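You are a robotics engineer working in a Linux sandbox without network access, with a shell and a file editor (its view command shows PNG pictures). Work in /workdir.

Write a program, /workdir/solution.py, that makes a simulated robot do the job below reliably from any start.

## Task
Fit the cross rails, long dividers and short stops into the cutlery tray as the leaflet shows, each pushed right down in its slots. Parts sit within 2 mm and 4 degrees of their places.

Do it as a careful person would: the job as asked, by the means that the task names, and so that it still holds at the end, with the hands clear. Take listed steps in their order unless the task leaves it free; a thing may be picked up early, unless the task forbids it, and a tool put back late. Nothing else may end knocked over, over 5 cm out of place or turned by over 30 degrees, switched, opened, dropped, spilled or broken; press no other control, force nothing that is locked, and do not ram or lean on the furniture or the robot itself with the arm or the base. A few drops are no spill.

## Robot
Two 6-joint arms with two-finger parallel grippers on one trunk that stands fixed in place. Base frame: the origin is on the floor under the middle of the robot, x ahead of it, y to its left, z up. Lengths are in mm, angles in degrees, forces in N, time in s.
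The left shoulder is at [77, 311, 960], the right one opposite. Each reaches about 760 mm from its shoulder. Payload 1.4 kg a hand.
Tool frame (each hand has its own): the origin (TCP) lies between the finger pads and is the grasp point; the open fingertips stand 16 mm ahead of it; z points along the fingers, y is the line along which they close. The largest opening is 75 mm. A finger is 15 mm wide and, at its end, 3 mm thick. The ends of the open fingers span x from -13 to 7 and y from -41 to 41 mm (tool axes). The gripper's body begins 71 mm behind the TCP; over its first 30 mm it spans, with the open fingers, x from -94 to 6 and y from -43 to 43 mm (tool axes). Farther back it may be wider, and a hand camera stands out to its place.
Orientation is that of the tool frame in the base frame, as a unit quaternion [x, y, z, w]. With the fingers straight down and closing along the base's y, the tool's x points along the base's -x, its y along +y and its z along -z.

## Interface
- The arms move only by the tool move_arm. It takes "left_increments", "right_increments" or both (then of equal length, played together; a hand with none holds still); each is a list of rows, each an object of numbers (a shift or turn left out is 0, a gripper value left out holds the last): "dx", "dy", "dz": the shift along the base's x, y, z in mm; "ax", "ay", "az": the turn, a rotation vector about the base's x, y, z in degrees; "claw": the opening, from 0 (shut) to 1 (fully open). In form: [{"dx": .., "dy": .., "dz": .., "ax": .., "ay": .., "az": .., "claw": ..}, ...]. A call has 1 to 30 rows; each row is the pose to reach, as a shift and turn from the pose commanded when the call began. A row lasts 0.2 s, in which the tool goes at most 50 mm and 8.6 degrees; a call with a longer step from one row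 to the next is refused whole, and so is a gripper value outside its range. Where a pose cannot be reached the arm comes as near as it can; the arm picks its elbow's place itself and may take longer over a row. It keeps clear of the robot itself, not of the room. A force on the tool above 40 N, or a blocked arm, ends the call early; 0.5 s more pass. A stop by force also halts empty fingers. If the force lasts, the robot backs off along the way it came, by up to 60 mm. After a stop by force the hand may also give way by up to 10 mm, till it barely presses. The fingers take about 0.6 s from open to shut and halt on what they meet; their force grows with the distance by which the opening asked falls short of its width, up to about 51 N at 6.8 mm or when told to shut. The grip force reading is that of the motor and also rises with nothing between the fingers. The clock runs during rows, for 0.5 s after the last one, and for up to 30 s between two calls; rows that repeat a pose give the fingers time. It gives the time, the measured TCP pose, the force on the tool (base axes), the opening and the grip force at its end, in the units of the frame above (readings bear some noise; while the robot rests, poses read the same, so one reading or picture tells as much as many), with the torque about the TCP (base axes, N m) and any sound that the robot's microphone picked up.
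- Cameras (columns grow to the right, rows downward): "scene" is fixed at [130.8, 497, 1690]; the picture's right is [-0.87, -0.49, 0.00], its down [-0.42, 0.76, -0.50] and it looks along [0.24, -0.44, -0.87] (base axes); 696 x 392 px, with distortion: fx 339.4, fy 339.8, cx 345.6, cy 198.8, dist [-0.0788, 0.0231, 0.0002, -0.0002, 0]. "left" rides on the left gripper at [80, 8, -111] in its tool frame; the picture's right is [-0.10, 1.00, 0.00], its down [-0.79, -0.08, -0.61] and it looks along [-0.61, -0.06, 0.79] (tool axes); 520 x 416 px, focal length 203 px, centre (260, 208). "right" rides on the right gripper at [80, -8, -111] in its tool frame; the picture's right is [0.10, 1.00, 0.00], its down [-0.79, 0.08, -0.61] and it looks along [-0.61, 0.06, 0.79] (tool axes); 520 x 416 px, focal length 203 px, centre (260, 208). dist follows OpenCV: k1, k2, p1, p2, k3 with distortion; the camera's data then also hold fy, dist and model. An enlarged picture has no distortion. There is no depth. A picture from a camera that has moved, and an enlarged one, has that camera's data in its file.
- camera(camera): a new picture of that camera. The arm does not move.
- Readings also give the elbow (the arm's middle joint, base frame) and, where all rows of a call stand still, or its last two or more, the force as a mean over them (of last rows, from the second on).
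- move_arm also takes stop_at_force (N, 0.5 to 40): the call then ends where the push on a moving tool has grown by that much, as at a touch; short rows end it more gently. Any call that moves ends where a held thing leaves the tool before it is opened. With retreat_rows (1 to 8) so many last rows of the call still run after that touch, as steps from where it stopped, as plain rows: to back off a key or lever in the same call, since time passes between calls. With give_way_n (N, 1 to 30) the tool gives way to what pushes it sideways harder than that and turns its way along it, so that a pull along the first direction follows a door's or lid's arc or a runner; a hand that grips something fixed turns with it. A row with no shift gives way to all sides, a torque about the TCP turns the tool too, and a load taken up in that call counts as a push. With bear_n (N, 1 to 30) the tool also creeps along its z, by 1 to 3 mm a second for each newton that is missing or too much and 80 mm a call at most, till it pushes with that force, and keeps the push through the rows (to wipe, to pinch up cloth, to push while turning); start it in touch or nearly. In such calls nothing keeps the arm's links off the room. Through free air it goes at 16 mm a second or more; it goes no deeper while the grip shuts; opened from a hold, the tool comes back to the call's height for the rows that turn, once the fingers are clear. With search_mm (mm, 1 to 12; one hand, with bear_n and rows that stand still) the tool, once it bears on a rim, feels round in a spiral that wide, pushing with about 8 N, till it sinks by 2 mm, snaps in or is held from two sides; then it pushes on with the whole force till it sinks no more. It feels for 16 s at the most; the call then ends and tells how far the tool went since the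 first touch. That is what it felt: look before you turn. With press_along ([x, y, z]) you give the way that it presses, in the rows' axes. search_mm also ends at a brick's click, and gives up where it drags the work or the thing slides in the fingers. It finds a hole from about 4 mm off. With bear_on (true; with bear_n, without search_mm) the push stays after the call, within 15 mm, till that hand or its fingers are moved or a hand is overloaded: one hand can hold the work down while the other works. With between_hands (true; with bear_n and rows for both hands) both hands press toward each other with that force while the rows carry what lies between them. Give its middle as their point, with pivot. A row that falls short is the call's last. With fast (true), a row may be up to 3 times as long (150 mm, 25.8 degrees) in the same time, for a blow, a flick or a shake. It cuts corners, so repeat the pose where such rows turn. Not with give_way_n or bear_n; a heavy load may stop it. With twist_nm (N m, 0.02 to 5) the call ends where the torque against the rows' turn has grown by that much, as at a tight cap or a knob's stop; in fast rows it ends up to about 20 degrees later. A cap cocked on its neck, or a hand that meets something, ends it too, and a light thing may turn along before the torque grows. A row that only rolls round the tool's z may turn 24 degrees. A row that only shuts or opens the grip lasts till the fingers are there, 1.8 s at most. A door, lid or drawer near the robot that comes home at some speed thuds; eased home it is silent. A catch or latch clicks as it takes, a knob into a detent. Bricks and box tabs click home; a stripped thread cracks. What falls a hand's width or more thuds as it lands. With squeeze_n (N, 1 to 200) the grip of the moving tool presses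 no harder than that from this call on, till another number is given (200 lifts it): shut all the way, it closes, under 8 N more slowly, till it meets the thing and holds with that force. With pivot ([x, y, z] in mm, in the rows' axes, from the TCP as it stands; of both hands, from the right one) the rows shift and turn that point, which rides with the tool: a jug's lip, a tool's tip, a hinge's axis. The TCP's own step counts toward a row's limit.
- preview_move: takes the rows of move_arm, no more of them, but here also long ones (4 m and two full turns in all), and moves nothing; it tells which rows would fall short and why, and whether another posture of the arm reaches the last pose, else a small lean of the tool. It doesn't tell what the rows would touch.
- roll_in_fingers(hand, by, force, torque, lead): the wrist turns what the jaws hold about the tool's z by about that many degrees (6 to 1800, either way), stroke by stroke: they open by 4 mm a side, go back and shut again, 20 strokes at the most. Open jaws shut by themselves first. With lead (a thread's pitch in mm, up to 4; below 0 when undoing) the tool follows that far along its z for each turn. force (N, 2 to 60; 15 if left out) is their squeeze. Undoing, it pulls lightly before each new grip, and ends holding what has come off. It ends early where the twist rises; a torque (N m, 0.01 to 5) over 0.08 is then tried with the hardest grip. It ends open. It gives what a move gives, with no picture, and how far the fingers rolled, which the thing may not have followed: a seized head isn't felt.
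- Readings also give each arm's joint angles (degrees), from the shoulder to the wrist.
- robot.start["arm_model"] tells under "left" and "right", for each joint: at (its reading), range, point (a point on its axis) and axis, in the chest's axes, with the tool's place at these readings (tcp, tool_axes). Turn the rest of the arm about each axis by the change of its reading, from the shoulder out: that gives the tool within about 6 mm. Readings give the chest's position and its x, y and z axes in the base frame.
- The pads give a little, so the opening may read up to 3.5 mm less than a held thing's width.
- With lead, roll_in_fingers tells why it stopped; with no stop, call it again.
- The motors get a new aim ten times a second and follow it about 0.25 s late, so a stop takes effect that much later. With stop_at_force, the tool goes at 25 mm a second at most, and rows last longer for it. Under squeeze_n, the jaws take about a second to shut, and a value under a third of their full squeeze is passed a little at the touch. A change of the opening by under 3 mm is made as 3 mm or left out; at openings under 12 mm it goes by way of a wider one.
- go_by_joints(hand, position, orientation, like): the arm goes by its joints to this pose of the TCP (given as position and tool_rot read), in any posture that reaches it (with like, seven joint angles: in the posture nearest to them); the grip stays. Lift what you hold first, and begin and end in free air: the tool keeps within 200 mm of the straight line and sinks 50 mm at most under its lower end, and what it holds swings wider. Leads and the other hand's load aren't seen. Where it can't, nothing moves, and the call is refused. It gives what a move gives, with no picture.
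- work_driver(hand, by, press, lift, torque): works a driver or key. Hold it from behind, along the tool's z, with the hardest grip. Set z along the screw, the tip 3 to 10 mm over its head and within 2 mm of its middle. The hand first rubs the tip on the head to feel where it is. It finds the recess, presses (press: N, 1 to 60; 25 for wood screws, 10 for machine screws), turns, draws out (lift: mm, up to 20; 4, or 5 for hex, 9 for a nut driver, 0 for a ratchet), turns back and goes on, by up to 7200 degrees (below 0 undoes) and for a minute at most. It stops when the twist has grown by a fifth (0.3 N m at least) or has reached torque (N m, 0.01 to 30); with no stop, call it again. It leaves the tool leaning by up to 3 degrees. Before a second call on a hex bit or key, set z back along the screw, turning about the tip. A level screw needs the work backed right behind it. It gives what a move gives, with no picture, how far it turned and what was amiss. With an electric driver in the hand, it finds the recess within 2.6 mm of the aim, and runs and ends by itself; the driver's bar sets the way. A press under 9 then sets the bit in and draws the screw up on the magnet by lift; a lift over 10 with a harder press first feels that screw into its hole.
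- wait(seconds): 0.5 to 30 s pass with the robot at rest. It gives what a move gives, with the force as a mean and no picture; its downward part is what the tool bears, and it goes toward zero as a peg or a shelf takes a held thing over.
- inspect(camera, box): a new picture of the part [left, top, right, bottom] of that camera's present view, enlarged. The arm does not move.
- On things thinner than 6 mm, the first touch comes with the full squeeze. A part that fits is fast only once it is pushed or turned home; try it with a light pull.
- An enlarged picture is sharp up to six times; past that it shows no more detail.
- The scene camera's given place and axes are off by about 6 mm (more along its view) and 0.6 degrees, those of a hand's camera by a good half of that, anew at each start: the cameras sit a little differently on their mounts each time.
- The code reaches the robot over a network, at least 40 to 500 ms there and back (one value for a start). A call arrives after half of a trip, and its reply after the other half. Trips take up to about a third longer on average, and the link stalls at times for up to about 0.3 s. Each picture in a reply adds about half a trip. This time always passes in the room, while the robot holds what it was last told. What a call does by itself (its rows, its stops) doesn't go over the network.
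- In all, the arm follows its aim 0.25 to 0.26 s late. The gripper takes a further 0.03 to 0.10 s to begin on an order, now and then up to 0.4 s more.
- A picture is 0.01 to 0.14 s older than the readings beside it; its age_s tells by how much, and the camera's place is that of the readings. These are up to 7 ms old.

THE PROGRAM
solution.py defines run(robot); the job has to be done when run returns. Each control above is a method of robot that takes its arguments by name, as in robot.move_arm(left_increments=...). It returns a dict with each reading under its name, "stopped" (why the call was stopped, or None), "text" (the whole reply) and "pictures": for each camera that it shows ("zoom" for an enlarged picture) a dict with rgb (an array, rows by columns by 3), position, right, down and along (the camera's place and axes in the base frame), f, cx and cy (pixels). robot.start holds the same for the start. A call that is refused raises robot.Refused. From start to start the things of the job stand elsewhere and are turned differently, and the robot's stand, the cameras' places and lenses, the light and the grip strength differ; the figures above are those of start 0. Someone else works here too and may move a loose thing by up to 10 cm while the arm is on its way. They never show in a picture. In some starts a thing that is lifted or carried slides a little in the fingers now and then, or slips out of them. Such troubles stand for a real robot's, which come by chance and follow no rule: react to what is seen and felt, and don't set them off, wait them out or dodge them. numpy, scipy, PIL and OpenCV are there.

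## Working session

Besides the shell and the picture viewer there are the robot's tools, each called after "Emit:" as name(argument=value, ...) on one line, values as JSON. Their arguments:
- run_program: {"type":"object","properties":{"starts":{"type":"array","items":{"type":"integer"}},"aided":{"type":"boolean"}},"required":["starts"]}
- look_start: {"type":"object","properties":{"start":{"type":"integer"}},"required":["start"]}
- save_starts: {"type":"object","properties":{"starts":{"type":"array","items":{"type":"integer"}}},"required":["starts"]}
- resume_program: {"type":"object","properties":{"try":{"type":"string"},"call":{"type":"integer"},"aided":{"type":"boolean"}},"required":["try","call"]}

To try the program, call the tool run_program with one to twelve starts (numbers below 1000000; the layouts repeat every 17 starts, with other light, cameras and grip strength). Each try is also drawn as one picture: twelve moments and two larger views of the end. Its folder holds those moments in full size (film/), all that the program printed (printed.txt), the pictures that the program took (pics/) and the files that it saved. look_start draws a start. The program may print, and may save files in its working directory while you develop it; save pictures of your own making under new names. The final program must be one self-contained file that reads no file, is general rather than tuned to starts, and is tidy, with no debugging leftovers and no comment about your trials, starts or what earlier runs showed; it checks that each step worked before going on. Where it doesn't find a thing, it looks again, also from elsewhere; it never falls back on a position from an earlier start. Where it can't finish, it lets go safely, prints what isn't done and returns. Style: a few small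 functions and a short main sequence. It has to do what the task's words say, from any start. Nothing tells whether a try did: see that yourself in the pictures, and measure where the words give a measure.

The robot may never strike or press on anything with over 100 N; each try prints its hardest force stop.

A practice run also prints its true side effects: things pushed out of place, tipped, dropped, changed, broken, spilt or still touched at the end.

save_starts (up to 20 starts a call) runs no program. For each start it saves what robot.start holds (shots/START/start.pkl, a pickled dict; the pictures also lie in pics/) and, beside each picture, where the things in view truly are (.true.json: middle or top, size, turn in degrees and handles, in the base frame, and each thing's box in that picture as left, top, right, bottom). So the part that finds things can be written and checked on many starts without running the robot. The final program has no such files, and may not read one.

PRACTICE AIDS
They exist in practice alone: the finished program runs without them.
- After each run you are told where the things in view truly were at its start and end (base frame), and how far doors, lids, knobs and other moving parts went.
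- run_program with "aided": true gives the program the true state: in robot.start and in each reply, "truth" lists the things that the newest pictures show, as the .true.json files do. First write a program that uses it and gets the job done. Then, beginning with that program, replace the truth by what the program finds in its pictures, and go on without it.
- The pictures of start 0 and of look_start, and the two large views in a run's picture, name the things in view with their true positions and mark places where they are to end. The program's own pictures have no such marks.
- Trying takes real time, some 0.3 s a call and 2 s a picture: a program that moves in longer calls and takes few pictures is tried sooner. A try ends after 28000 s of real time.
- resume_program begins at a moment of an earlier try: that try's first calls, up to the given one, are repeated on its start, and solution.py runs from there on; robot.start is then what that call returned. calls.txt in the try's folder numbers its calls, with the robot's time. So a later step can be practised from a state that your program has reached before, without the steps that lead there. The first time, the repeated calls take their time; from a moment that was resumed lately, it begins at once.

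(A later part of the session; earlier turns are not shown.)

```bash
cd /workdir/dev; cat src/a_geometry.py src/b_vision.py
```

```text
"""Fits the cross rails, long dividers and short stops into the cutlery tray."""
from collections import namedtuple
from contextlib import suppress
from itertools import product
from operator import attrgetter

import cv2
import numpy as np
from scipy.ndimage import maximum_filter
from scipy.optimize import least_squares, linear_sum_assignment
from scipy.spatial import cKDTree
from scipy.spatial.transform import Rotation

TABLE_Z, FOOT_Z = 740, 744
TABLE_COLOUR = (120, 123, 127)
WOOD = ((225, 190, 120), (130, 98, 54))
FELT = (160, 172, 168)
RED = ((200, 110, 70), (105, 48, 28))
BROWN = ((118, 76, 60), (62, 37, 27))
RAIL_X, STOP_X, DIVIDER_Y = (-90, -10), (50, 95), (51.5, 0, -51.5)


def pose(position=(0, 0, 0), turn=(0, 0, 0)):
    matrix = np.eye(4)
    matrix[:3, :3] = Rotation.from_rotvec(turn, degrees=True).as_matrix()
    matrix[:3, 3] = position
    return matrix


def twist(matrix):
    return np.r_[matrix[:3, 3], Rotation.from_matrix(matrix[:3, :3]).as_rotvec(degrees=True)]


def apply(matrix, points):
    return np.asarray(points, float) @ matrix[:3, :3].T + matrix[:3, 3]


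def yaw(place):
    return np.degrees(np.arctan2(place[1, 0], place[0, 0]))


def on_table(place):
    return pose((*place[:2, 3], TABLE_Z), (0, 0, yaw(place)))


def raised(place, height):
    return pose((0, 0, height)) @ place


def corners(xs, ys, zs):
    return np.stack(np.meshgrid(xs, ys, zs), -1).reshape(-1, 3).astype(float)


def unit(vectors):
    return vectors / (np.linalg.norm(vectors, axis=-1, keepdims=True) + 1e-12)


inv = np.linalg.inv
HALF_TURN = pose(turn=(0, 0, 180))
WAYS_ROUND = (np.eye(4), HALF_TURN)


class Trouble(Exception):
    """A step did not work."""


class Shape:
    """A block with cuts, as boxes and as points along its edges. The origin is the middle of its foot."""

    def __init__(self, name, size, cuts, colours, spacing):
        self.name, self.size, self.colours = name, np.array(size, float), colours
        x, y, z = self.size
        block = np.array([(-x / 2, x / 2), (-y / 2, y / 2), (0, z)])
        cuts = np.sort(np.array(cuts, float), axis=2).clip(block[:, :1], block[:, 1:])
        grid = [np.unique(np.r_[block[a], cuts[:, a].ravel()]) for a in range(3)]
        middles = np.stack(np.meshgrid(*[(g[1:] + g[:-1]) / 2 for g in grid], indexing='ij'), -1)[..., None, :]
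        solid = ~((middles > cuts[:, :, 0]) & (middles < cuts[:, :, 1])).all(-1).any(-1)
        self.boxes = self.merge_cells(grid, solid.copy())
        self.points, self.tangents = self.sample_edges(grid, np.pad(solid, 1).astype(int), spacing)

    @staticmethod
    def merge_cells(grid, solid):
        boxes = []
        while solid.any():
            low = np.argwhere(solid)[0]
            high = low + 1
            for axis in np.eye(3, dtype=int):
                while (high + axis <= solid.shape).all() and solid[tuple(map(slice, low, high + axis))].all():
                    high = high + axis
            solid[tuple(map(slice, low, high))] = False
            boxes.append([[grid[a][corner[a]] for a in range(3)] for corner in (low, high)])
        return np.array(boxes)

    @staticmethod
    def sample_edges(grid, solid, spacing):
        points, tangents = [], []
        for axis in range(3):
            b, c = [a for a in range(3) if a != axis]
            cells = np.moveaxis(solid, axis, -1)
            odd = (cells[1:, 1:] + cells[:-1, 1:] + cells[1:, :-1] + cells[:-1, :-1]) % 2
            for i, j in np.argwhere(odd.any(-1)):
                for low, high in grid[axis][np.flatnonzero(np.diff(odd[i, j]))].reshape(-1, 2):
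                    for along in np.linspace(low + 1.5, high - 1.5, max(3, int((high - low) / spacing))):
                        point = np.zeros(3)
                        point[[axis, b, c]] = along, grid[b][i], grid[c][j]
                        points.append(point)
                        tangents.append(np.eye(3)[axis])
        return np.array(points), np.array(tangents)


def span(middle, width):
    return middle - width / 2, middle + width / 2


TRAY = Shape('tray', (300, 220, 56),
             [((-140, 140), (-100, 100), (6, 56))]
             + [(span(x, 10.8), (-104, 104), (6, 56)) for x in RAIL_X]
             + [(span(x, 6.8), (-106, 106), (44, 56)) for x in STOP_X]
             + [((-144, 144), span(y, 6.8), (6, 56)) for y in DIVIDER_Y], WOOD, 6)
RAIL = Shape('cross rail', (207, 10, 22), [(span(x, 6.8), (-5, 5), (11, 22)) for x in DIVIDER_Y], RED, 4)
DIVIDER = Shape('long divider', (287, 6, 50),
                [(span(x, 10.8), (-3, 3), (0, 11)) for x in RAIL_X]
                + [(span(x, 6.8), (-3, 3), (38, 50)) for x in STOP_X], WOOD, 5)
STOP = Shape('short stop', (56, 6, 50), [((s * 22, s * 28), (-3, 3), (0, 38)) for s in (1, -1)], BROWN, 2.5)
SEATS = {RAIL: [pose((x, 0, 6), (0, 0, 90)) for x in RAIL_X],
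         DIVIDER: [pose((0, y, 6)) for y in DIVIDER_Y],
         STOP: [pose((x, y, 6), (0, 0, 90)) for x, y in ((95, 77.25), (50, 25.75), (95, -25.75), (50, -77.25))]}


class Thing:
    def __init__(self, shape, place):
        self.shape, self.pose, self.seat, self.strayed, self.shoves = shape, place, None, False, 0

    @property
    def points(self):
        return apply(self.pose, self.shape.points)


def clearances(points, things):
    """The distance from each point to the things, up to 25; below 0 inside."""
    least = np.full(len(points), 25.0)
    for thing in things:
        local = apply(inv(thing.pose), points)
        near = (np.abs(local - (0, 0, thing.shape.size[2] / 2)) < thing.shape.size / 2 + 25).all(1)
        beyond = np.maximum(thing.shape.boxes[:, 0] - local[near, None], local[near, None] - thing.shape.boxes[:, 1])
        least[near] = np.minimum(least[near], (np.linalg.norm(beyond.clip(0), axis=2) + beyond.max(2).clip(None, 0)).min(1))
    return least
class View:
    """A picture with its lens; eye is the pose of the camera (x right, y down, z ahead)."""

    def __init__(self, picture, eye):
        self.rgb, self.eye = picture['rgb'].astype(np.float32), eye
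        self.soft = np.log(cv2.GaussianBlur(self.rgb, (0, 0), 1.3) + 15)
        self.focal, self.centre = picture['f'], np.array([picture['cx'], picture['cy']]) - 0.5
        self.size = np.array(self.rgb.shape[1::-1])
        self.free = np.ones(self.rgb.shape[:2], np.uint8)
        self.glare = cv2.erode(self.rgb[..., 1], np.ones((3, 3))) > 240

    def project(self, points):
        local = apply(inv(self.eye), points)
        return local[..., :2] / np.maximum(local[..., 2:], 1) * self.focal + self.centre

    def index(self, pixels):
        return tuple(np.moveaxis(np.clip(pixels + 0.5, 0, self.size - 1).astype(int), -1, 0)[::-1])

    def inside(self, pixels):
        return ((pixels > 3) & (pixels < self.size - 4)).all(-1) & (self.free[self.index(pixels)] > 0)

    def exposure(self):
        """How much brighter than usual the grey table looks."""
        grey = (self.soft[..., 0] - self.soft[..., 2] < 0.12) & (self.rgb[..., 1] > 70) & (self.free > 0)
        return np.median(np.r_[self.rgb[grey, 1], TABLE_COLOUR[1]]) / TABLE_COLOUR[1]

    def shows(self, thing):
        return self.inside(self.project(thing.points)).mean()

    def hide(self, lumps):
        """Leave out what lies behind these convex lumps of the robot."""
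        for lump in lumps:
            lump = lump[apply(inv(self.eye), lump)[:, 2] > 25]
            if len(lump) > 2:
                hull = cv2.convexHull(self.project(lump).astype(np.int32))
                cv2.fillConvexPoly(self.free, hull, 0)
                cv2.polylines(self.free, [hull], True, 0, 5)
        return self


Edges = namedtuple('Edges', 'view points normals steps weights')
# Shadows change the brightness but not the hue, so a step in hue counts three times.
TINT = 3 * np.eye(3) - 2 / 3


def sample(image, pixels):
    pixels = pixels.astype(np.float32)
    return cv2.remap(image, pixels[..., 0], pixels[..., 1], cv2.INTER_LINEAR, borderMode=cv2.BORDER_REPLICATE)


def cast(origin, targets, things):
    """For rays through the targets: how far they get (1 at the target) and the colour that they meet."""
    reach = np.full(len(targets), np.inf)
    colour = np.tile(np.array(TABLE_COLOUR, float), (len(targets), 1))
    for thing in things:
        back = inv(thing.pose)
        start = apply(back, origin)
        rays = apply(back, targets) - start + 1e-9
        ends = ((thing.shape.boxes - start)[:, :, :, None] / rays.T).astype(np.float32)
        entries, leave = np.minimum(ends[:, 0], ends[:, 1]), np.maximum(ends[:, 0], ends[:, 1]).min(1)
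        enter = entries.max(1)
        enter = np.where((enter < leave) & (enter > 0), enter, np.inf)
        first, index = enter.argmin(0), np.arange(len(targets))
        distance = enter[first, index]
        top = np.abs(thing.pose[2, entries[first, :, index].argmax(1)]) > 0.7
        shade = np.where(top[:, None], *thing.shape.colours)
        if thing.shape is TRAY:
            shade[top & (start[2] + np.minimum(distance, 9) * rays[:, 2] < 7)] = FELT
        nearer = distance < reach
        reach[nearer], colour[nearer] = distance[nearer], shade[nearer]
    return reach, colour


def visible_edges(view, movers, things):
    """Edge points of the movers that the view shows, their normals in the picture and the colour step across.

    Their weights favour the short edges, which alone tell where a long part lies lengthwise."""
    points = np.vstack([m.points for m in movers])
    tangents = np.vstack([m.shape.tangents @ m.pose[:3, :3].T for m in movers])
    origin = view.eye[:3, 3]
    keep = view.inside(view.project(points)) & (np.abs((unit(points - origin) * tangents).sum(1)) < 0.97)
    points, tangents = points[keep], tangents[keep]
    distance = np.linalg.norm(points - origin, axis=1)
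    keep = cast(origin, points, things)[0] > 1 - 0.5 / distance
    points, tangents, distance = points[keep], tangents[keep], distance[keep]
    aside = unit(np.cross(tangents, points - origin)) * np.maximum(0.6, 1.2 * distance / view.focal)[:, None]
    step = np.log(cast(origin, points + aside, things)[1] / cast(origin, points - aside, things)[1]) @ TINT
    keep = np.linalg.norm(step, axis=1) > 0.3
    points, tangents, aside, step = points[keep], tangents[keep], aside[keep], step[keep]
    pixels = view.project(points)
    normals = unit(view.project(points + 0.1 * tangents) - pixels)[:, ::-1] * (1, -1)
    normals *= np.sign(((view.project(points + aside) - pixels) * normals).sum(1, keepdims=True))
    lengthwise = np.abs(tangents @ movers[0].pose[:3, 0]) > 0.7
    weights = (np.where(lengthwise, lengthwise.sum(), (~lengthwise).sum()) + 10) ** -0.5
    return Edges(view, points, normals, unit(step) @ TINT, weights)


def find_edges(view, pixels, normals, steps, reach):
    """How far along each normal the expected colour step lies, and how clear it is (0 to 1)."""
    offsets = np.arange(-reach - 2, reach + 2.01, 0.5)
    line = pixels[:, None] + offsets[:, None] * normals[:, None]
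    along = (normals[:, ::-1] * (1, -1))[:, None]
    colours = sum(sample(view.rgb, line + shift * along) for shift in (-1.5, 0, 1.5)) / 3
    rise = colours[:, 4:] + colours[:, 3:-1] - colours[:, 1:-3] - colours[:, :-4]
    level = colours.mean(1, keepdims=True) + 15
    rise = (rise / level * steps[:, None]).sum(-1)
    before, here, after = rise[:, :-2], rise[:, 1:-1], rise[:, 2:]
    offsets = offsets[3:-3]
    clear = np.where((here >= before) & (here > after), np.clip(here / 0.5, 0, 2), 0)
    best = (np.sqrt(clear) * np.exp(-(offsets / (reach + 1)) ** 2)).argmax(1)
    before, here, after, clear = (a[np.arange(len(best)), best] for a in (before, here, after, clear))
    fraction = np.clip((before - after) / (2 * np.minimum(before - 2 * here + after, -1e-9)), -1, 1)
    return offsets[best] + 0.5 * fraction, np.clip(clear * 1.3 - 0.3, 0, 1)


def fit_edges(edges, frame, start, spread, reaches=(5, 3, 2)):
    """The share of the edges that fit, and the motion that lays them on the pictures'.

    It is sought from start on; start and its likely error, spread, are shifts and turns in the given frame."""
    state, prior = np.array(start, float), np.diag(1 / np.array(spread, float) ** 2)
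    nudges = [frame @ pose(*np.split(0.01 * e, 2)) @ inv(frame) for e in np.eye(6)]
    for reach in reaches:
        slopes, gaps, clear, counts = [], [], [], []
        for view, points, normals, steps, weights in edges:
            points = apply(frame @ pose(state[:3], state[3:]) @ inv(frame), points)
            pixels = view.project(points)
            gap, weight = find_edges(view, pixels, normals, steps, reach)
            slopes.append(np.transpose([((view.project(apply(n, points)) - pixels) * normals).sum(1) / 0.01 for n in nudges]))
            gaps.append(gap)
            clear.append(weight * view.inside(pixels))
            counts.append(weights * np.where(view.glare[view.index(pixels)], 0.1, 1))
        slopes, gaps, clear = np.vstack(slopes), np.concatenate(gaps), np.concatenate(clear)
        change = np.zeros(6)
        for scale in np.geomspace(reach, max(0.5, reach / 5), 6):
            weight = clear / (1 + ((gaps - slopes @ change) / scale) ** 2) ** 2 / (2 * scale) ** 2
            normal = (slopes.T * weight) @ slopes + prior
            change = np.linalg.solve(normal, (slopes.T * weight) @ gaps - prior @ (state - start))
        state += change
    fits = (np.abs(gaps - slopes @ change) < 1.2) & (clear > 0.1)
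    return np.average(fits, weights=np.concatenate(counts)), frame @ pose(state[:3], state[3:]) @ inv(frame)


def likely_starts(edges, frame, reach, stride, count=4):
    """The shifts and turns of a lattice in the given frame at which the edges come closest to the pictures'."""
    lattice = np.stack(np.meshgrid(*[np.arange(-round(r / s), round(r / s) + 1) * s for r, s in zip(reach, stride)], indexing='ij'), -1)
    starts = lattice.reshape(-1, 6)
    turns = Rotation.from_rotvec(starts[:, 3:], degrees=True).as_matrix()
    score = np.zeros(len(starts))
    for view, points, normals, steps, weights in edges:
        chosen = np.searchsorted(weights.cumsum(), np.linspace(0, 0.999, min(160, len(points))) * weights.sum())
        pixels = view.project(apply(frame, apply(inv(frame), points[chosen]) @ turns.transpose(0, 2, 1) + starts[:, None, :3]))
        aside = 1.7 * normals[chosen]
        rise = ((sample(view.soft, pixels + aside) - sample(view.soft, pixels - aside)) * steps[chosen]).sum(-1)
        score += (np.clip(rise, -0.1, 0.35) * view.inside(pixels)).mean(1) * weights.sum()
    peaks = np.flatnonzero(score == maximum_filter(score.reshape(lattice.shape[:-1]), 3).ravel())
    return list(starts[peaks[np.argsort(-score[peaks])[:count]]])


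def match(views, movers, things, frame, spread, reach=None, stride=None, loyalty=0.05):
    """The share of the movers' edges that fit the views, and the motion that takes the movers there.

    A place that the search of the lattice finds must fit better by loyalty than the one near the present pose."""
    edges = [edge for edge in (visible_edges(view, movers, things) for view in views) if len(edge.points) > 3]
    if sum(len(edge.points) for edge in edges) < 15:
        return 0.0, np.eye(4)
    starts = [np.zeros(6)] + (likely_starts(edges, frame, reach, stride) if np.any(reach) else [])
    fits = [fit_edges(edges, frame, start, spread) for start in starts]
    return max(fits, key=lambda fit: fit[0] + loyalty * (fit is fits[0]))
```

```bash
cd /workdir/dev; cat src/b_wsearch.py src/b_xstray.py src/c_arm.py
```

```text
GRID = 3
GROUND = np.stack(np.meshgrid(np.arange(90, 900, GRID), np.arange(-750, 750, GRID)), -1)
Fit = namedtuple('Fit', 'share pose')


def best_fit(fits):
    return max(fits, key=lambda fit: fit.share, default=Fit(0, None))


def colour_map(views, height, colours, near):
    """How much like one of these colours each spot of a level plane looks; near views count most."""
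    points = np.dstack([GROUND, np.full(GROUND.shape[:2], height)])
    total, count = 0, 0.1
    for view in views:
        pixels = view.project(points)
        seen = view.inside(pixels) / (1 + (np.linalg.norm(points - view.eye[:3, 3], axis=-1) / near) ** 6)
        difference = np.log(sample(view.rgb, pixels) + 15)[:, :, None] - np.log(np.minimum(np.multiply(colours, view.exposure()), 255) + 15)
        light = difference.mean(-1, keepdims=True)
        likeness = np.exp(-(((difference - light) / 0.15) ** 2).sum(-1) - (light[..., 0] / 0.5) ** 2).max(-1)
        total, count = total + likeness * seen, count + seen
    return (total / count).astype(np.float32)


def pattern_mean(image, points, turn):
    """The map's mean over a pattern of points, for each place of the pattern at this turn."""
    cells = np.round(apply(pose(turn=(0, 0, turn)), points)[:, :2] / GRID).astype(int)
    half = np.abs(cells).max(0)
    kernel = np.zeros(2 * half[::-1] + 1, np.float32)
    np.add.at(kernel, tuple((cells + half).T[::-1]), 1 / len(cells))
    return cv2.filter2D(image, -1, kernel, borderType=cv2.BORDER_CONSTANT)


def within(place, half_sides):
    """The spots of the map that lie in a rectangle round this pose."""
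    return (np.abs((GROUND - place[:2, 3]) @ place[:2, :2]) < half_sides).all(-1)


def best_places(score, turns, z, apart, count):
    """The poses at the highest peaks of the maps score(turn), some way apart lengthwise or across."""
    maps = np.array([score(turn) for turn in turns])
    best, places = maps.max(0), []
    while len(places) < count and best.max() > 0.05:
        i, j = np.unravel_index(best.argmax(), best.shape)
        places.append(pose((*GROUND[i, j], z), (0, 0, turns[maps[:, i, j].argmax()])))
        debug('peak', score=best.max(), at=twist(places[-1])[[0, 1, 5]])
        best[within(places[-1], apart)] = 0
    return places


def tray_places(view):
    """Where a wooden rim surrounds felt."""
    rim = cv2.dilate(colour_map([view], TABLE_Z + 56, WOOD, 900), np.ones((5, 5)))
    felt = colour_map([view], TABLE_Z + 6, [FELT], 900)
    ring = TRAY.points[TRAY.points[:, 2] == 56]
    floor = corners(np.linspace(-110, 110, 23), np.linspace(-70, 70, 15), 0)
    walls = [ring[ring[:, axis] * sign >= TRAY.size[axis] / 2 - 10] for axis, sign in product((0, 1), (1, -1))]

    def score(turn):
        return np.prod([pattern_mean(rim, wall, turn) + 0.1 for wall in walls], 0) ** 0.5 * pattern_mean(felt, floor, turn)

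    return best_places(score, np.arange(-90, 90, 4), TABLE_Z, 25, 4)


def locate_tray(view):
    """The tray's pose as this view alone has it, or None."""
    def fitted(place):
        tray = Thing(TRAY, place)
        for reach in ((12, 12, 30, 0, 0, 4), (6, 6, 15, 0, 0, 2), None):
            share, motion = match([view], [tray], [tray], raised(tray.pose, 40), (6, 6, 12, 3, 3, 3), reach, (3, 3, 15, 1, 1, 2))
            tray.pose = motion @ tray.pose
        debug('tray', view, [tray], [tray], share=share, shown=view.shows(tray), at=twist(tray.pose))
        return Fit(share * (view.shows(tray) > 0.75), tray.pose)

    best = best_fit(map(fitted, tray_places(view)))
    return best_fit([best, fitted(best.pose @ HALF_TURN)]).pose if best.share > 0.72 else None


def ridge_map(view, height):
    """How much each spot of a level plane looks like a narrow, bright strip of wood."""
    brightness = sample(view.soft[..., 0], view.project(np.dstack([GROUND, np.full(GROUND.shape[:2], height)])))
    ridge = cv2.morphologyEx(brightness, cv2.MORPH_TOPHAT, np.ones((5, 5)))
    return np.minimum(ridge / 0.25, 1) * np.sqrt(colour_map([view], height, WOOD, 330))


def part_places(views, shape, tray):
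    """Where a bar of this shape's length and colour stands, clear of the tray."""
    length, width, height = shape.size
    top, side = colour_map(views, FOOT_Z + height, shape.colours[:1], 330), colour_map(views, FOOT_Z + 0.6 * height, shape.colours, 330)
    images = [np.sqrt(top * side)] + [0.6 * ridge_map(view, FOOT_Z + height - 2) for view in views[-2:] if shape is DIVIDER]
    images = [image * ~within(tray.pose, TRAY.size[:2] / 2 + 6) for image in images]
    bar, flanks = (corners(np.arange(-length / 2, length / 2), ys, 0) for ys in ((0,), (-width / 2 - 9, width / 2 + 9)))
    ends = corners(np.outer((-1, 1), length / 2 + np.arange(4, 15)).ravel(), 0, 0)

    def score(turn):
        return np.max([pattern_mean(image, bar, turn) - pattern_mean(image, flanks, turn) - 0.4 * pattern_mean(image, ends, turn)
                       for image in images], 0)

    return best_places(score, np.arange(-90, 90, 400 / length), FOOT_Z, (0.7 * length, 12), 8)
def likeness(colours, shape):
    """From -1 to 1: whether these log colours have the shape's hue, which is yellowish for wood and reddish for the rest."""
    red, yellow = np.moveaxis(-np.diff(colours), -1, 0)
    margin = np.minimum(yellow - 0.24, 0.75 * yellow - red) if shape.colours is WOOD else np.minimum(red - 0.25, red - 0.75 * yellow)
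    return np.tanh(margin / 0.04)


def evidence(view, shape, things):
    """For each pixel, the distance to the known things and a vote for this shape, which is none where they explain the colour."""
    pixels = np.stack(np.meshgrid(*map(np.arange, view.size)), -1)
    targets = apply(view.eye, 300 * unit(np.dstack([(pixels - view.centre) / view.focal, np.ones(pixels.shape[:2])])))
    bands = [cast(view.eye[:3, 3], band.reshape(-1, 3), things) for band in np.array_split(targets, 16)]
    reach, colour = (np.concatenate(part) for part in zip(*bands))
    reach, expected = reach.reshape(view.free.shape), np.log(colour + 15).reshape(view.rgb.shape)
    seen = np.log(cv2.GaussianBlur(view.rgb, (0, 0), 0.7) + 15)
    known = np.isfinite(reach) & view.inside(pixels)
    votes = likeness(seen - np.median((seen - expected)[known if known.mean() > 0.02 else view.inside(pixels)], 0), shape)
    explained = cv2.dilate(likeness(expected, shape), np.ones((3, 3))) > 0
    return 300 * reach, np.where(explained, np.minimum(votes, 0), votes) * view.inside(pixels)


def stray_places(views, shape, things, last, reach):
    """The poses near the last one, any way up, at which the shape covers most votes; found by a random climb from many starts."""
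    maps, random = [evidence(view, shape, things) for view in views], np.random.default_rng(0)
    body = random.permuted(np.tile(np.linspace(-0.5, 0.5, 100), (3, 1)), axis=1).T * shape.size
    rim = body[:60] / np.abs(body[:60] / (shape.size / 2 + 8))[:, ::2].max(1, keepdims=True)

    def score(places, turns):
        points, total = np.vstack([body, rim]) @ turns.transpose(0, 2, 1) + places[:, None], 0
        for view, (distance, votes) in zip(views, maps):
            index, sight = view.index(view.project(points)), places - view.eye[:3, 3]
            area = np.abs(unit(sight)[:, None] @ turns)[:, 0] @ (shape.size.prod() / shape.size)
            votes = votes[index] * (np.linalg.norm(points - view.eye[:3, 3], axis=-1) < distance[index])
            spill = votes[:, 100:].clip(0).mean(1)
            total = total + area * (votes[:, :100].mean(1) - spill * (0.6 + 0.6 * spill))
        return total - 100 * (TABLE_Z - points[:, :100, 2].min(1)).clip(0)

    places = np.r_[last[:2, 3], TABLE_Z + 40] + random.normal(0, (reach, reach, 20), (20000, 3))
    angles = random.normal((0, 0, yaw(last)), (90, 1500 / shape.size[0], 100 * reach / shape.size[0]), (20000, 3))
    turns = Rotation.from_euler('xyz', angles, degrees=True).as_matrix()
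    best = np.argsort(-score(places, turns))[:30]
    for step in np.geomspace(12, 0.7, 30):
        steps = random.normal(0, step, (30, 50, 6)) * (random.random((30, 50, 6)) < 0.5)
        steps[:, 0] = 0
        places, turns, steps = places[best].repeat(50, 0), turns[best].repeat(50, 0), steps.reshape(-1, 6)
        places = places + (turns @ steps[:, :3, None])[..., 0]
        turns = turns @ Rotation.from_rotvec(steps[:, 3:] * 2 / shape.size[[2, 0, 0]]).as_matrix()
        scores = score(places, turns).reshape(30, 50)
        best = scores.argmax(1) + 50 * np.arange(30)
    best = best[np.argsort(-scores.max(1))]
    debug('strays', scores=-np.sort(-scores.max(1))[:30:3])
    return [frame_of(places[i], turns[i].T) for i in best]
JOINTS = [0, 1, 3, 4, 5, 6]
STIFFNESS = np.radians([80, 80, 80, 12, 10, 10]) * 1000
FULL_OPENING = 75
TIP = (3.5, 0, 15.5)
DOWN = pose(turn=(0, 180, 0))
FINGER_OUTLINE = [((7.3, 20.8, -49), (7.1, 6.4, -14.2)), ((7.1, 6.4, -14.2), (6.9, 1.9, 12)),
                  ((6.9, 1.9, 12), (5, 0.7, 15.4)), ((-2.6, -0.6, 16), (-30.2, 0.2, -15.7))]


FINGER_Z, FINGER_BACK, FINGER_THICK = (-70, -46, -35, -15, 16), (-94, -94, -58, -31, -4), (28, 22, 16, 6.5, 3)
FINGER = [corners(np.linspace(np.interp(z, FINGER_Z, FINGER_BACK), 7, 9), (0, np.interp(z, FINGER_Z, FINGER_THICK)), z)
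          for z in np.linspace(16, -70, 17)]
PALM = corners(np.linspace(-94, 6, 6), np.linspace(-43, 43, 6), (-71, -101))
WRIST = corners((-75, -13), (-31, 31), (-101, -170))
CAMERA = corners((70, 83, 96), np.linspace(-20, 20, 5), (-104, -132))
JOINT = corners((-40, 40), (-40, 40), (-40, 40))


def hand_lumps(opening):
    """The hand as convex lumps, in the tool's frame."""
    pieces = [np.vstack(FINGER[first:first + 5]) + (0, opening / 2, 0) for first in range(0, 16, 4)]
    return [piece * (1, sign, 1) for piece in pieces for sign in (1, -1)] + [PALM, WRIST, CAMERA]


def hand_points(opening):
    return np.vstack(hand_lumps(opening))


def hand_pose(position, heading, lean=0):
    """Fingers down, leaning forward along the heading; the camera is behind them."""
    return pose(position, (0, 0, heading)) @ pose(turn=(0, -lean, 0)) @ DOWN


def gap(first, second):
    """Shift and turn from one pose to another, in the base's axes."""
    turn = Rotation.from_matrix(second[:3, :3] @ first[:3, :3].T).as_rotvec(degrees=True)
    return np.r_[second[:3, 3] - first[:3, 3], turn]


def nudged(place, step):
    """The pose shifted, and turned about its own origin, in the base's axes."""
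    moved = pose(turn=step[3:]) @ place
    moved[:3, 3] = place[:3, 3] + step[:3]
    return moved


def frame_of(position, axes):
    place = pose(position)
    place[:3, :3] = Rotation.from_matrix(np.transpose(axes)).as_matrix()
    return place


class Arm:
    """Joint angles and aims are as the motors read them; tool poses are true ones, as far as the camera has shown.

    offsets and base come from the calibration; fix corrects what is left at the place where the hand now works."""

    def __init__(self, robot, side):
        self.robot, self.side = robot, side
        model = {key: np.array(value) for key, value in robot.start['arm_model'][side].items()}
        self.zero, self.limits = model['at'][JOINTS], model['range'][JOINTS]
        self.pivots, self.axes = model['point'][JOINTS] + robot.start['chest position'], unit(model['axis'][JOINTS])
        self.rest = frame_of(model['tcp'] + robot.start['chest position'], model['tool_axes'])
        self.sign = np.sign(self.pivots[0, 1])
        self.offsets, self.base, self.fix, self.sag = np.zeros(6), np.eye(4), np.eye(4), np.zeros(6)
        self.held, self.hold = None, None
        self.read(robot.start)
        self.aim = self.reading
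        self.lens = robot.start['pictures'][side]
        self.mount = inv(self.tool) @ frame_of(self.lens['position'], [self.lens[key] for key in ('right', 'down', 'along')])
        self.finger_share = 0.5

    def chain(self, joints):
        """The tool's pose, its Jacobian (per radian) and a point on each joint's axis."""
        turns = Rotation.from_rotvec(self.axes * (joints - self.zero)[:, None], degrees=True).as_matrix()
        link, step, pivots, axes = np.eye(4), np.eye(4), np.zeros((6, 3)), np.zeros((6, 3))
        for i, turn in enumerate(turns):
            pivots[i], axes[i] = apply(link, self.pivots[i]), link[:3, :3] @ self.axes[i]
            step[:3, :3], step[:3, 3] = turn, self.pivots[i] - turn @ self.pivots[i]
            link = link @ step
        tool = link @ self.rest
        return tool, np.vstack([np.cross(axes, tool[:3, 3] - pivots).T, axes.T]), pivots

    def inverse(self, tool, joints, limits):
        weights = np.array([1, 1, 1, 200, 200, 200.0])
        for _ in range(40):
            reached, jacobian, _ = self.chain(joints)
            miss = gap(reached, tool)
            miss = np.r_[miss[:3], np.radians(miss[3:])] * weights
            if np.linalg.norm(miss) < 0.02:
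                break
            jacobian = jacobian * weights[:, None]
            step = np.degrees(jacobian.T @ np.linalg.solve(jacobian @ jacobian.T + 100 * np.eye(6), miss))
            joints = np.clip(joints + step * min(1, 20 / np.abs(step).max()), *limits.T)
        return joints, np.linalg.norm(miss)

    def solve(self, tool, seed=None, margin=2):
        """The joint angles for a true pose, and by how much they miss it."""
        seed = self.joints if seed is None else seed
        limits = self.limits + self.offsets[:, None] + (margin, -margin)
        joints, miss = self.inverse(inv(self.fix @ self.base) @ tool, seed + self.offsets, limits)
        return joints - self.offsets, miss

    def tool_at(self, joints):
        return self.fix @ self.base @ self.chain(joints + self.offsets)[0]

    @property
    def tool(self):
        return self.tool_at(self.joints)

    @property
    def eye(self):
        return self.tool @ self.mount

    def lumps(self, joints=None):
        """The hand and the arm's links as convex lumps."""
        joints = self.joints if joints is None else joints
        tool, pivots = self.tool_at(joints), self.chain(joints)[2]
        links = [np.vstack([JOINT + point for point in np.linspace(pivots[i], pivots[i + 1], 4)]) for i in (1, 2, 3)]
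        return [apply(tool, lump) for lump in hand_lumps(self.opening)] + links

    def read(self, reply):
        self.reading = pose(reply[self.side + '_position'])
        self.reading[:3, :3] = Rotation.from_quat(reply[self.side + '_tool_rot']).as_matrix()
        angles = np.array(reply[self.side + '_joint angles'])[JOINTS]
        self.joints = self.inverse(self.reading, angles, self.limits + (-9, 9))[0]
        self.opening = reply[self.side + '_gripper_width']
        self.force = np.array(reply[self.side + '_wrist_force'])
        self.correct(np.eye(4))

    def correct(self, motion):
        self.fix = motion @ self.fix
        if self.held:
            self.held.pose = self.tool @ self.hold

    def play(self, aims, opening=None):
        """Send aims as rows, in steps that the robot takes."""
        steps = [self.aim]
        for aim in aims:
            start, way = steps[-1], gap(steps[-1], aim)
            count = int(max(np.linalg.norm(way[:3]) / 45, np.linalg.norm(way[3:]) / 8)) + 1
            steps += [nudged(start, way * (i + 1) / count) for i in range(count)]
        for first in range(1, len(steps), 30):
            batch = steps[first:first + 30]
            rows = [dict(zip(('dx', 'dy', 'dz', 'ax', 'ay', 'az'), gap(self.aim, aim).tolist())) for aim in batch]
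            if opening is not None:
                rows[0]['claw'] = opening / FULL_OPENING
            reply = self.robot.move_arm(**{self.side + '_increments': rows})
            self.read(reply)
            cut_short = reply['stopped'] or 'out of reach' in reply['text']
            self.aim = nudged(self.reading, self.sag) if cut_short else batch[-1]
            if self.held and (self.opening < 2 or 'left the tool' in reply['text']):
                name, self.held = self.held.shape.name, None
                raise Trouble(f'a {name} slipped out of the fingers')
            if cut_short:
                return

    def line(self, start, end, speed):
        """Aims within reach that take the tool along a straight line, easing in and out."""
        first, last = (self.inverse(aim, seed, self.limits)[0] for aim, seed in ((start, self.joints), (end, self.zero)))
        way = gap(start, end)
        turn = np.linalg.norm(way[3:])
        count = int(7.5 * max(np.linalg.norm(way[:3]), 6 * turn, 3 * np.abs(last - first).max()) / speed) + 1
        aims = []
        for share in np.arange(1, count + 1) / count:
            share = share ** 2 * (3 - 2 * share)
            aim, joints = nudged(start, share * way), first + share * (last - first)
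            if turn > 120:
                aim[:3, :3] = self.chain(joints)[0][:3, :3]
            aims.append(self.chain(self.inverse(aim, joints, self.limits + (1, -1))[0])[0])
        return aims

    def aim_for(self, tool, push=np.zeros(6)):
        """The soft joints' aim must lead them for the tool to rest at this pose and exert this force and moment."""
        reading, jacobian, _ = self.chain(self.solve(tool)[0])
        lead = jacobian @ (jacobian.T @ push / STIFFNESS)
        return nudged(reading, self.sag + np.r_[np.radians(lead[:3]), lead[3:]])

    def move(self, *tools, speed=170, opening=None, pause=1):
        """Through free air."""
        aims = [self.aim]
        for tool in tools:
            aims += self.line(aims[-1], self.aim_for(tool), speed)
        self.play(aims[1:] + aims[-1:] * pause, opening)
        self.sag += 0.25 * np.clip(gap(self.reading, self.aim) - self.sag, -4, 4)

    def settle(self, tool, within=1.0, tries=4):
        """Work the soft joints' lag off, till the tool rests at this pose; gives how far from it the tool stays."""
        goal, start, lead = self.chain(self.solve(tool)[0])[0], self.aim, np.zeros(6)
        for _ in range(tries):
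            miss = gap(self.reading, goal)
            if np.linalg.norm(miss * (1, 1, 0.6, 1, 1, 2)) < within or np.abs(lead).max() == 8:
                break
            lead = np.clip(lead + 0.8 * np.clip(miss, -6, 6), -8, 8)
            self.play([nudged(start, lead)] * 2)
        return np.linalg.norm(gap(self.tool, tool)[:3])

    def grip(self, opening):
        self.play([self.aim] * 4, opening)

    def picture(self, point=None, times=1):
        """A picture from the hand's camera, enlarged round a point if one is given."""
        if point is None:
            picture = self.robot.camera(camera=self.side)['pictures'][self.side]
        else:
            lens = View(self.lens, self.eye)
            half = lens.size / times / 2
            middle = np.clip(lens.project(point), half, lens.size - half)
            box = np.r_[middle - half, middle + half].astype(int).tolist()
            picture = self.robot.inspect(camera=self.side, box=box)['pictures']['zoom']
        return View(picture, self.eye).hide(self.lumps()[:-3])

    def find_fingers(self, view):
        """Correct the camera's mount by where it sees the open fingers, if this view shows them best so far."""
        view = View({**self.lens, 'rgb': view.rgb}, self.mount)
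        points, normals = [], []
        for sign, ends in product((1, -1), FINGER_OUTLINE):
            start, end = np.add(ends, (0, self.opening / 2, 0)) * (1, sign, 1)
            points += list(np.linspace(start, end, 14)[1:-1])
            normals += [unit(view.project(end) - view.project(start))[::-1] * (-sign, sign)] * 12
        edges = [Edges(view, np.array(points), np.array(normals), np.full((len(points), 3), 0.577), np.ones(len(points)))]
        starts = likely_starts(edges, view.eye, (9, 9, 12, 0, 0, 0), (1.5, 1.5, 3, 1, 1, 1))
        share, motion = max((fit_edges(edges, view.eye, start, (3, 3, 3, 0.1, 0.1, 0.1)) for start in starts), key=lambda fit: fit[0])
        debug('fingers', share=share, moved=twist(inv(self.mount) @ inv(motion) @ self.mount))
        if share > self.finger_share:
            self.finger_share, self.mount = share, inv(motion) @ self.mount

    def calibrate(self, sightings):
        """Fit joint offsets and base to pairs of joint angles and true camera poses; gives how far each is missed."""
        def misses(values):
            self.offsets, self.base, self.fix = values[:6], pose(values[6:9], values[9:]), np.eye(4)
            return np.array([gap(self.tool_at(joints) @ self.mount, eye) for joints, eye in sightings]) * (1, 1, 1, 5, 5, 5)

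        spread = (2.5,) * 6 + (60, 60, 4, 0.4, 0.4, 8)
        values = least_squares(lambda v: np.r_[misses(v).ravel(), v / spread], np.zeros(12)).x
        return np.abs(misses(values)).max(1)
```

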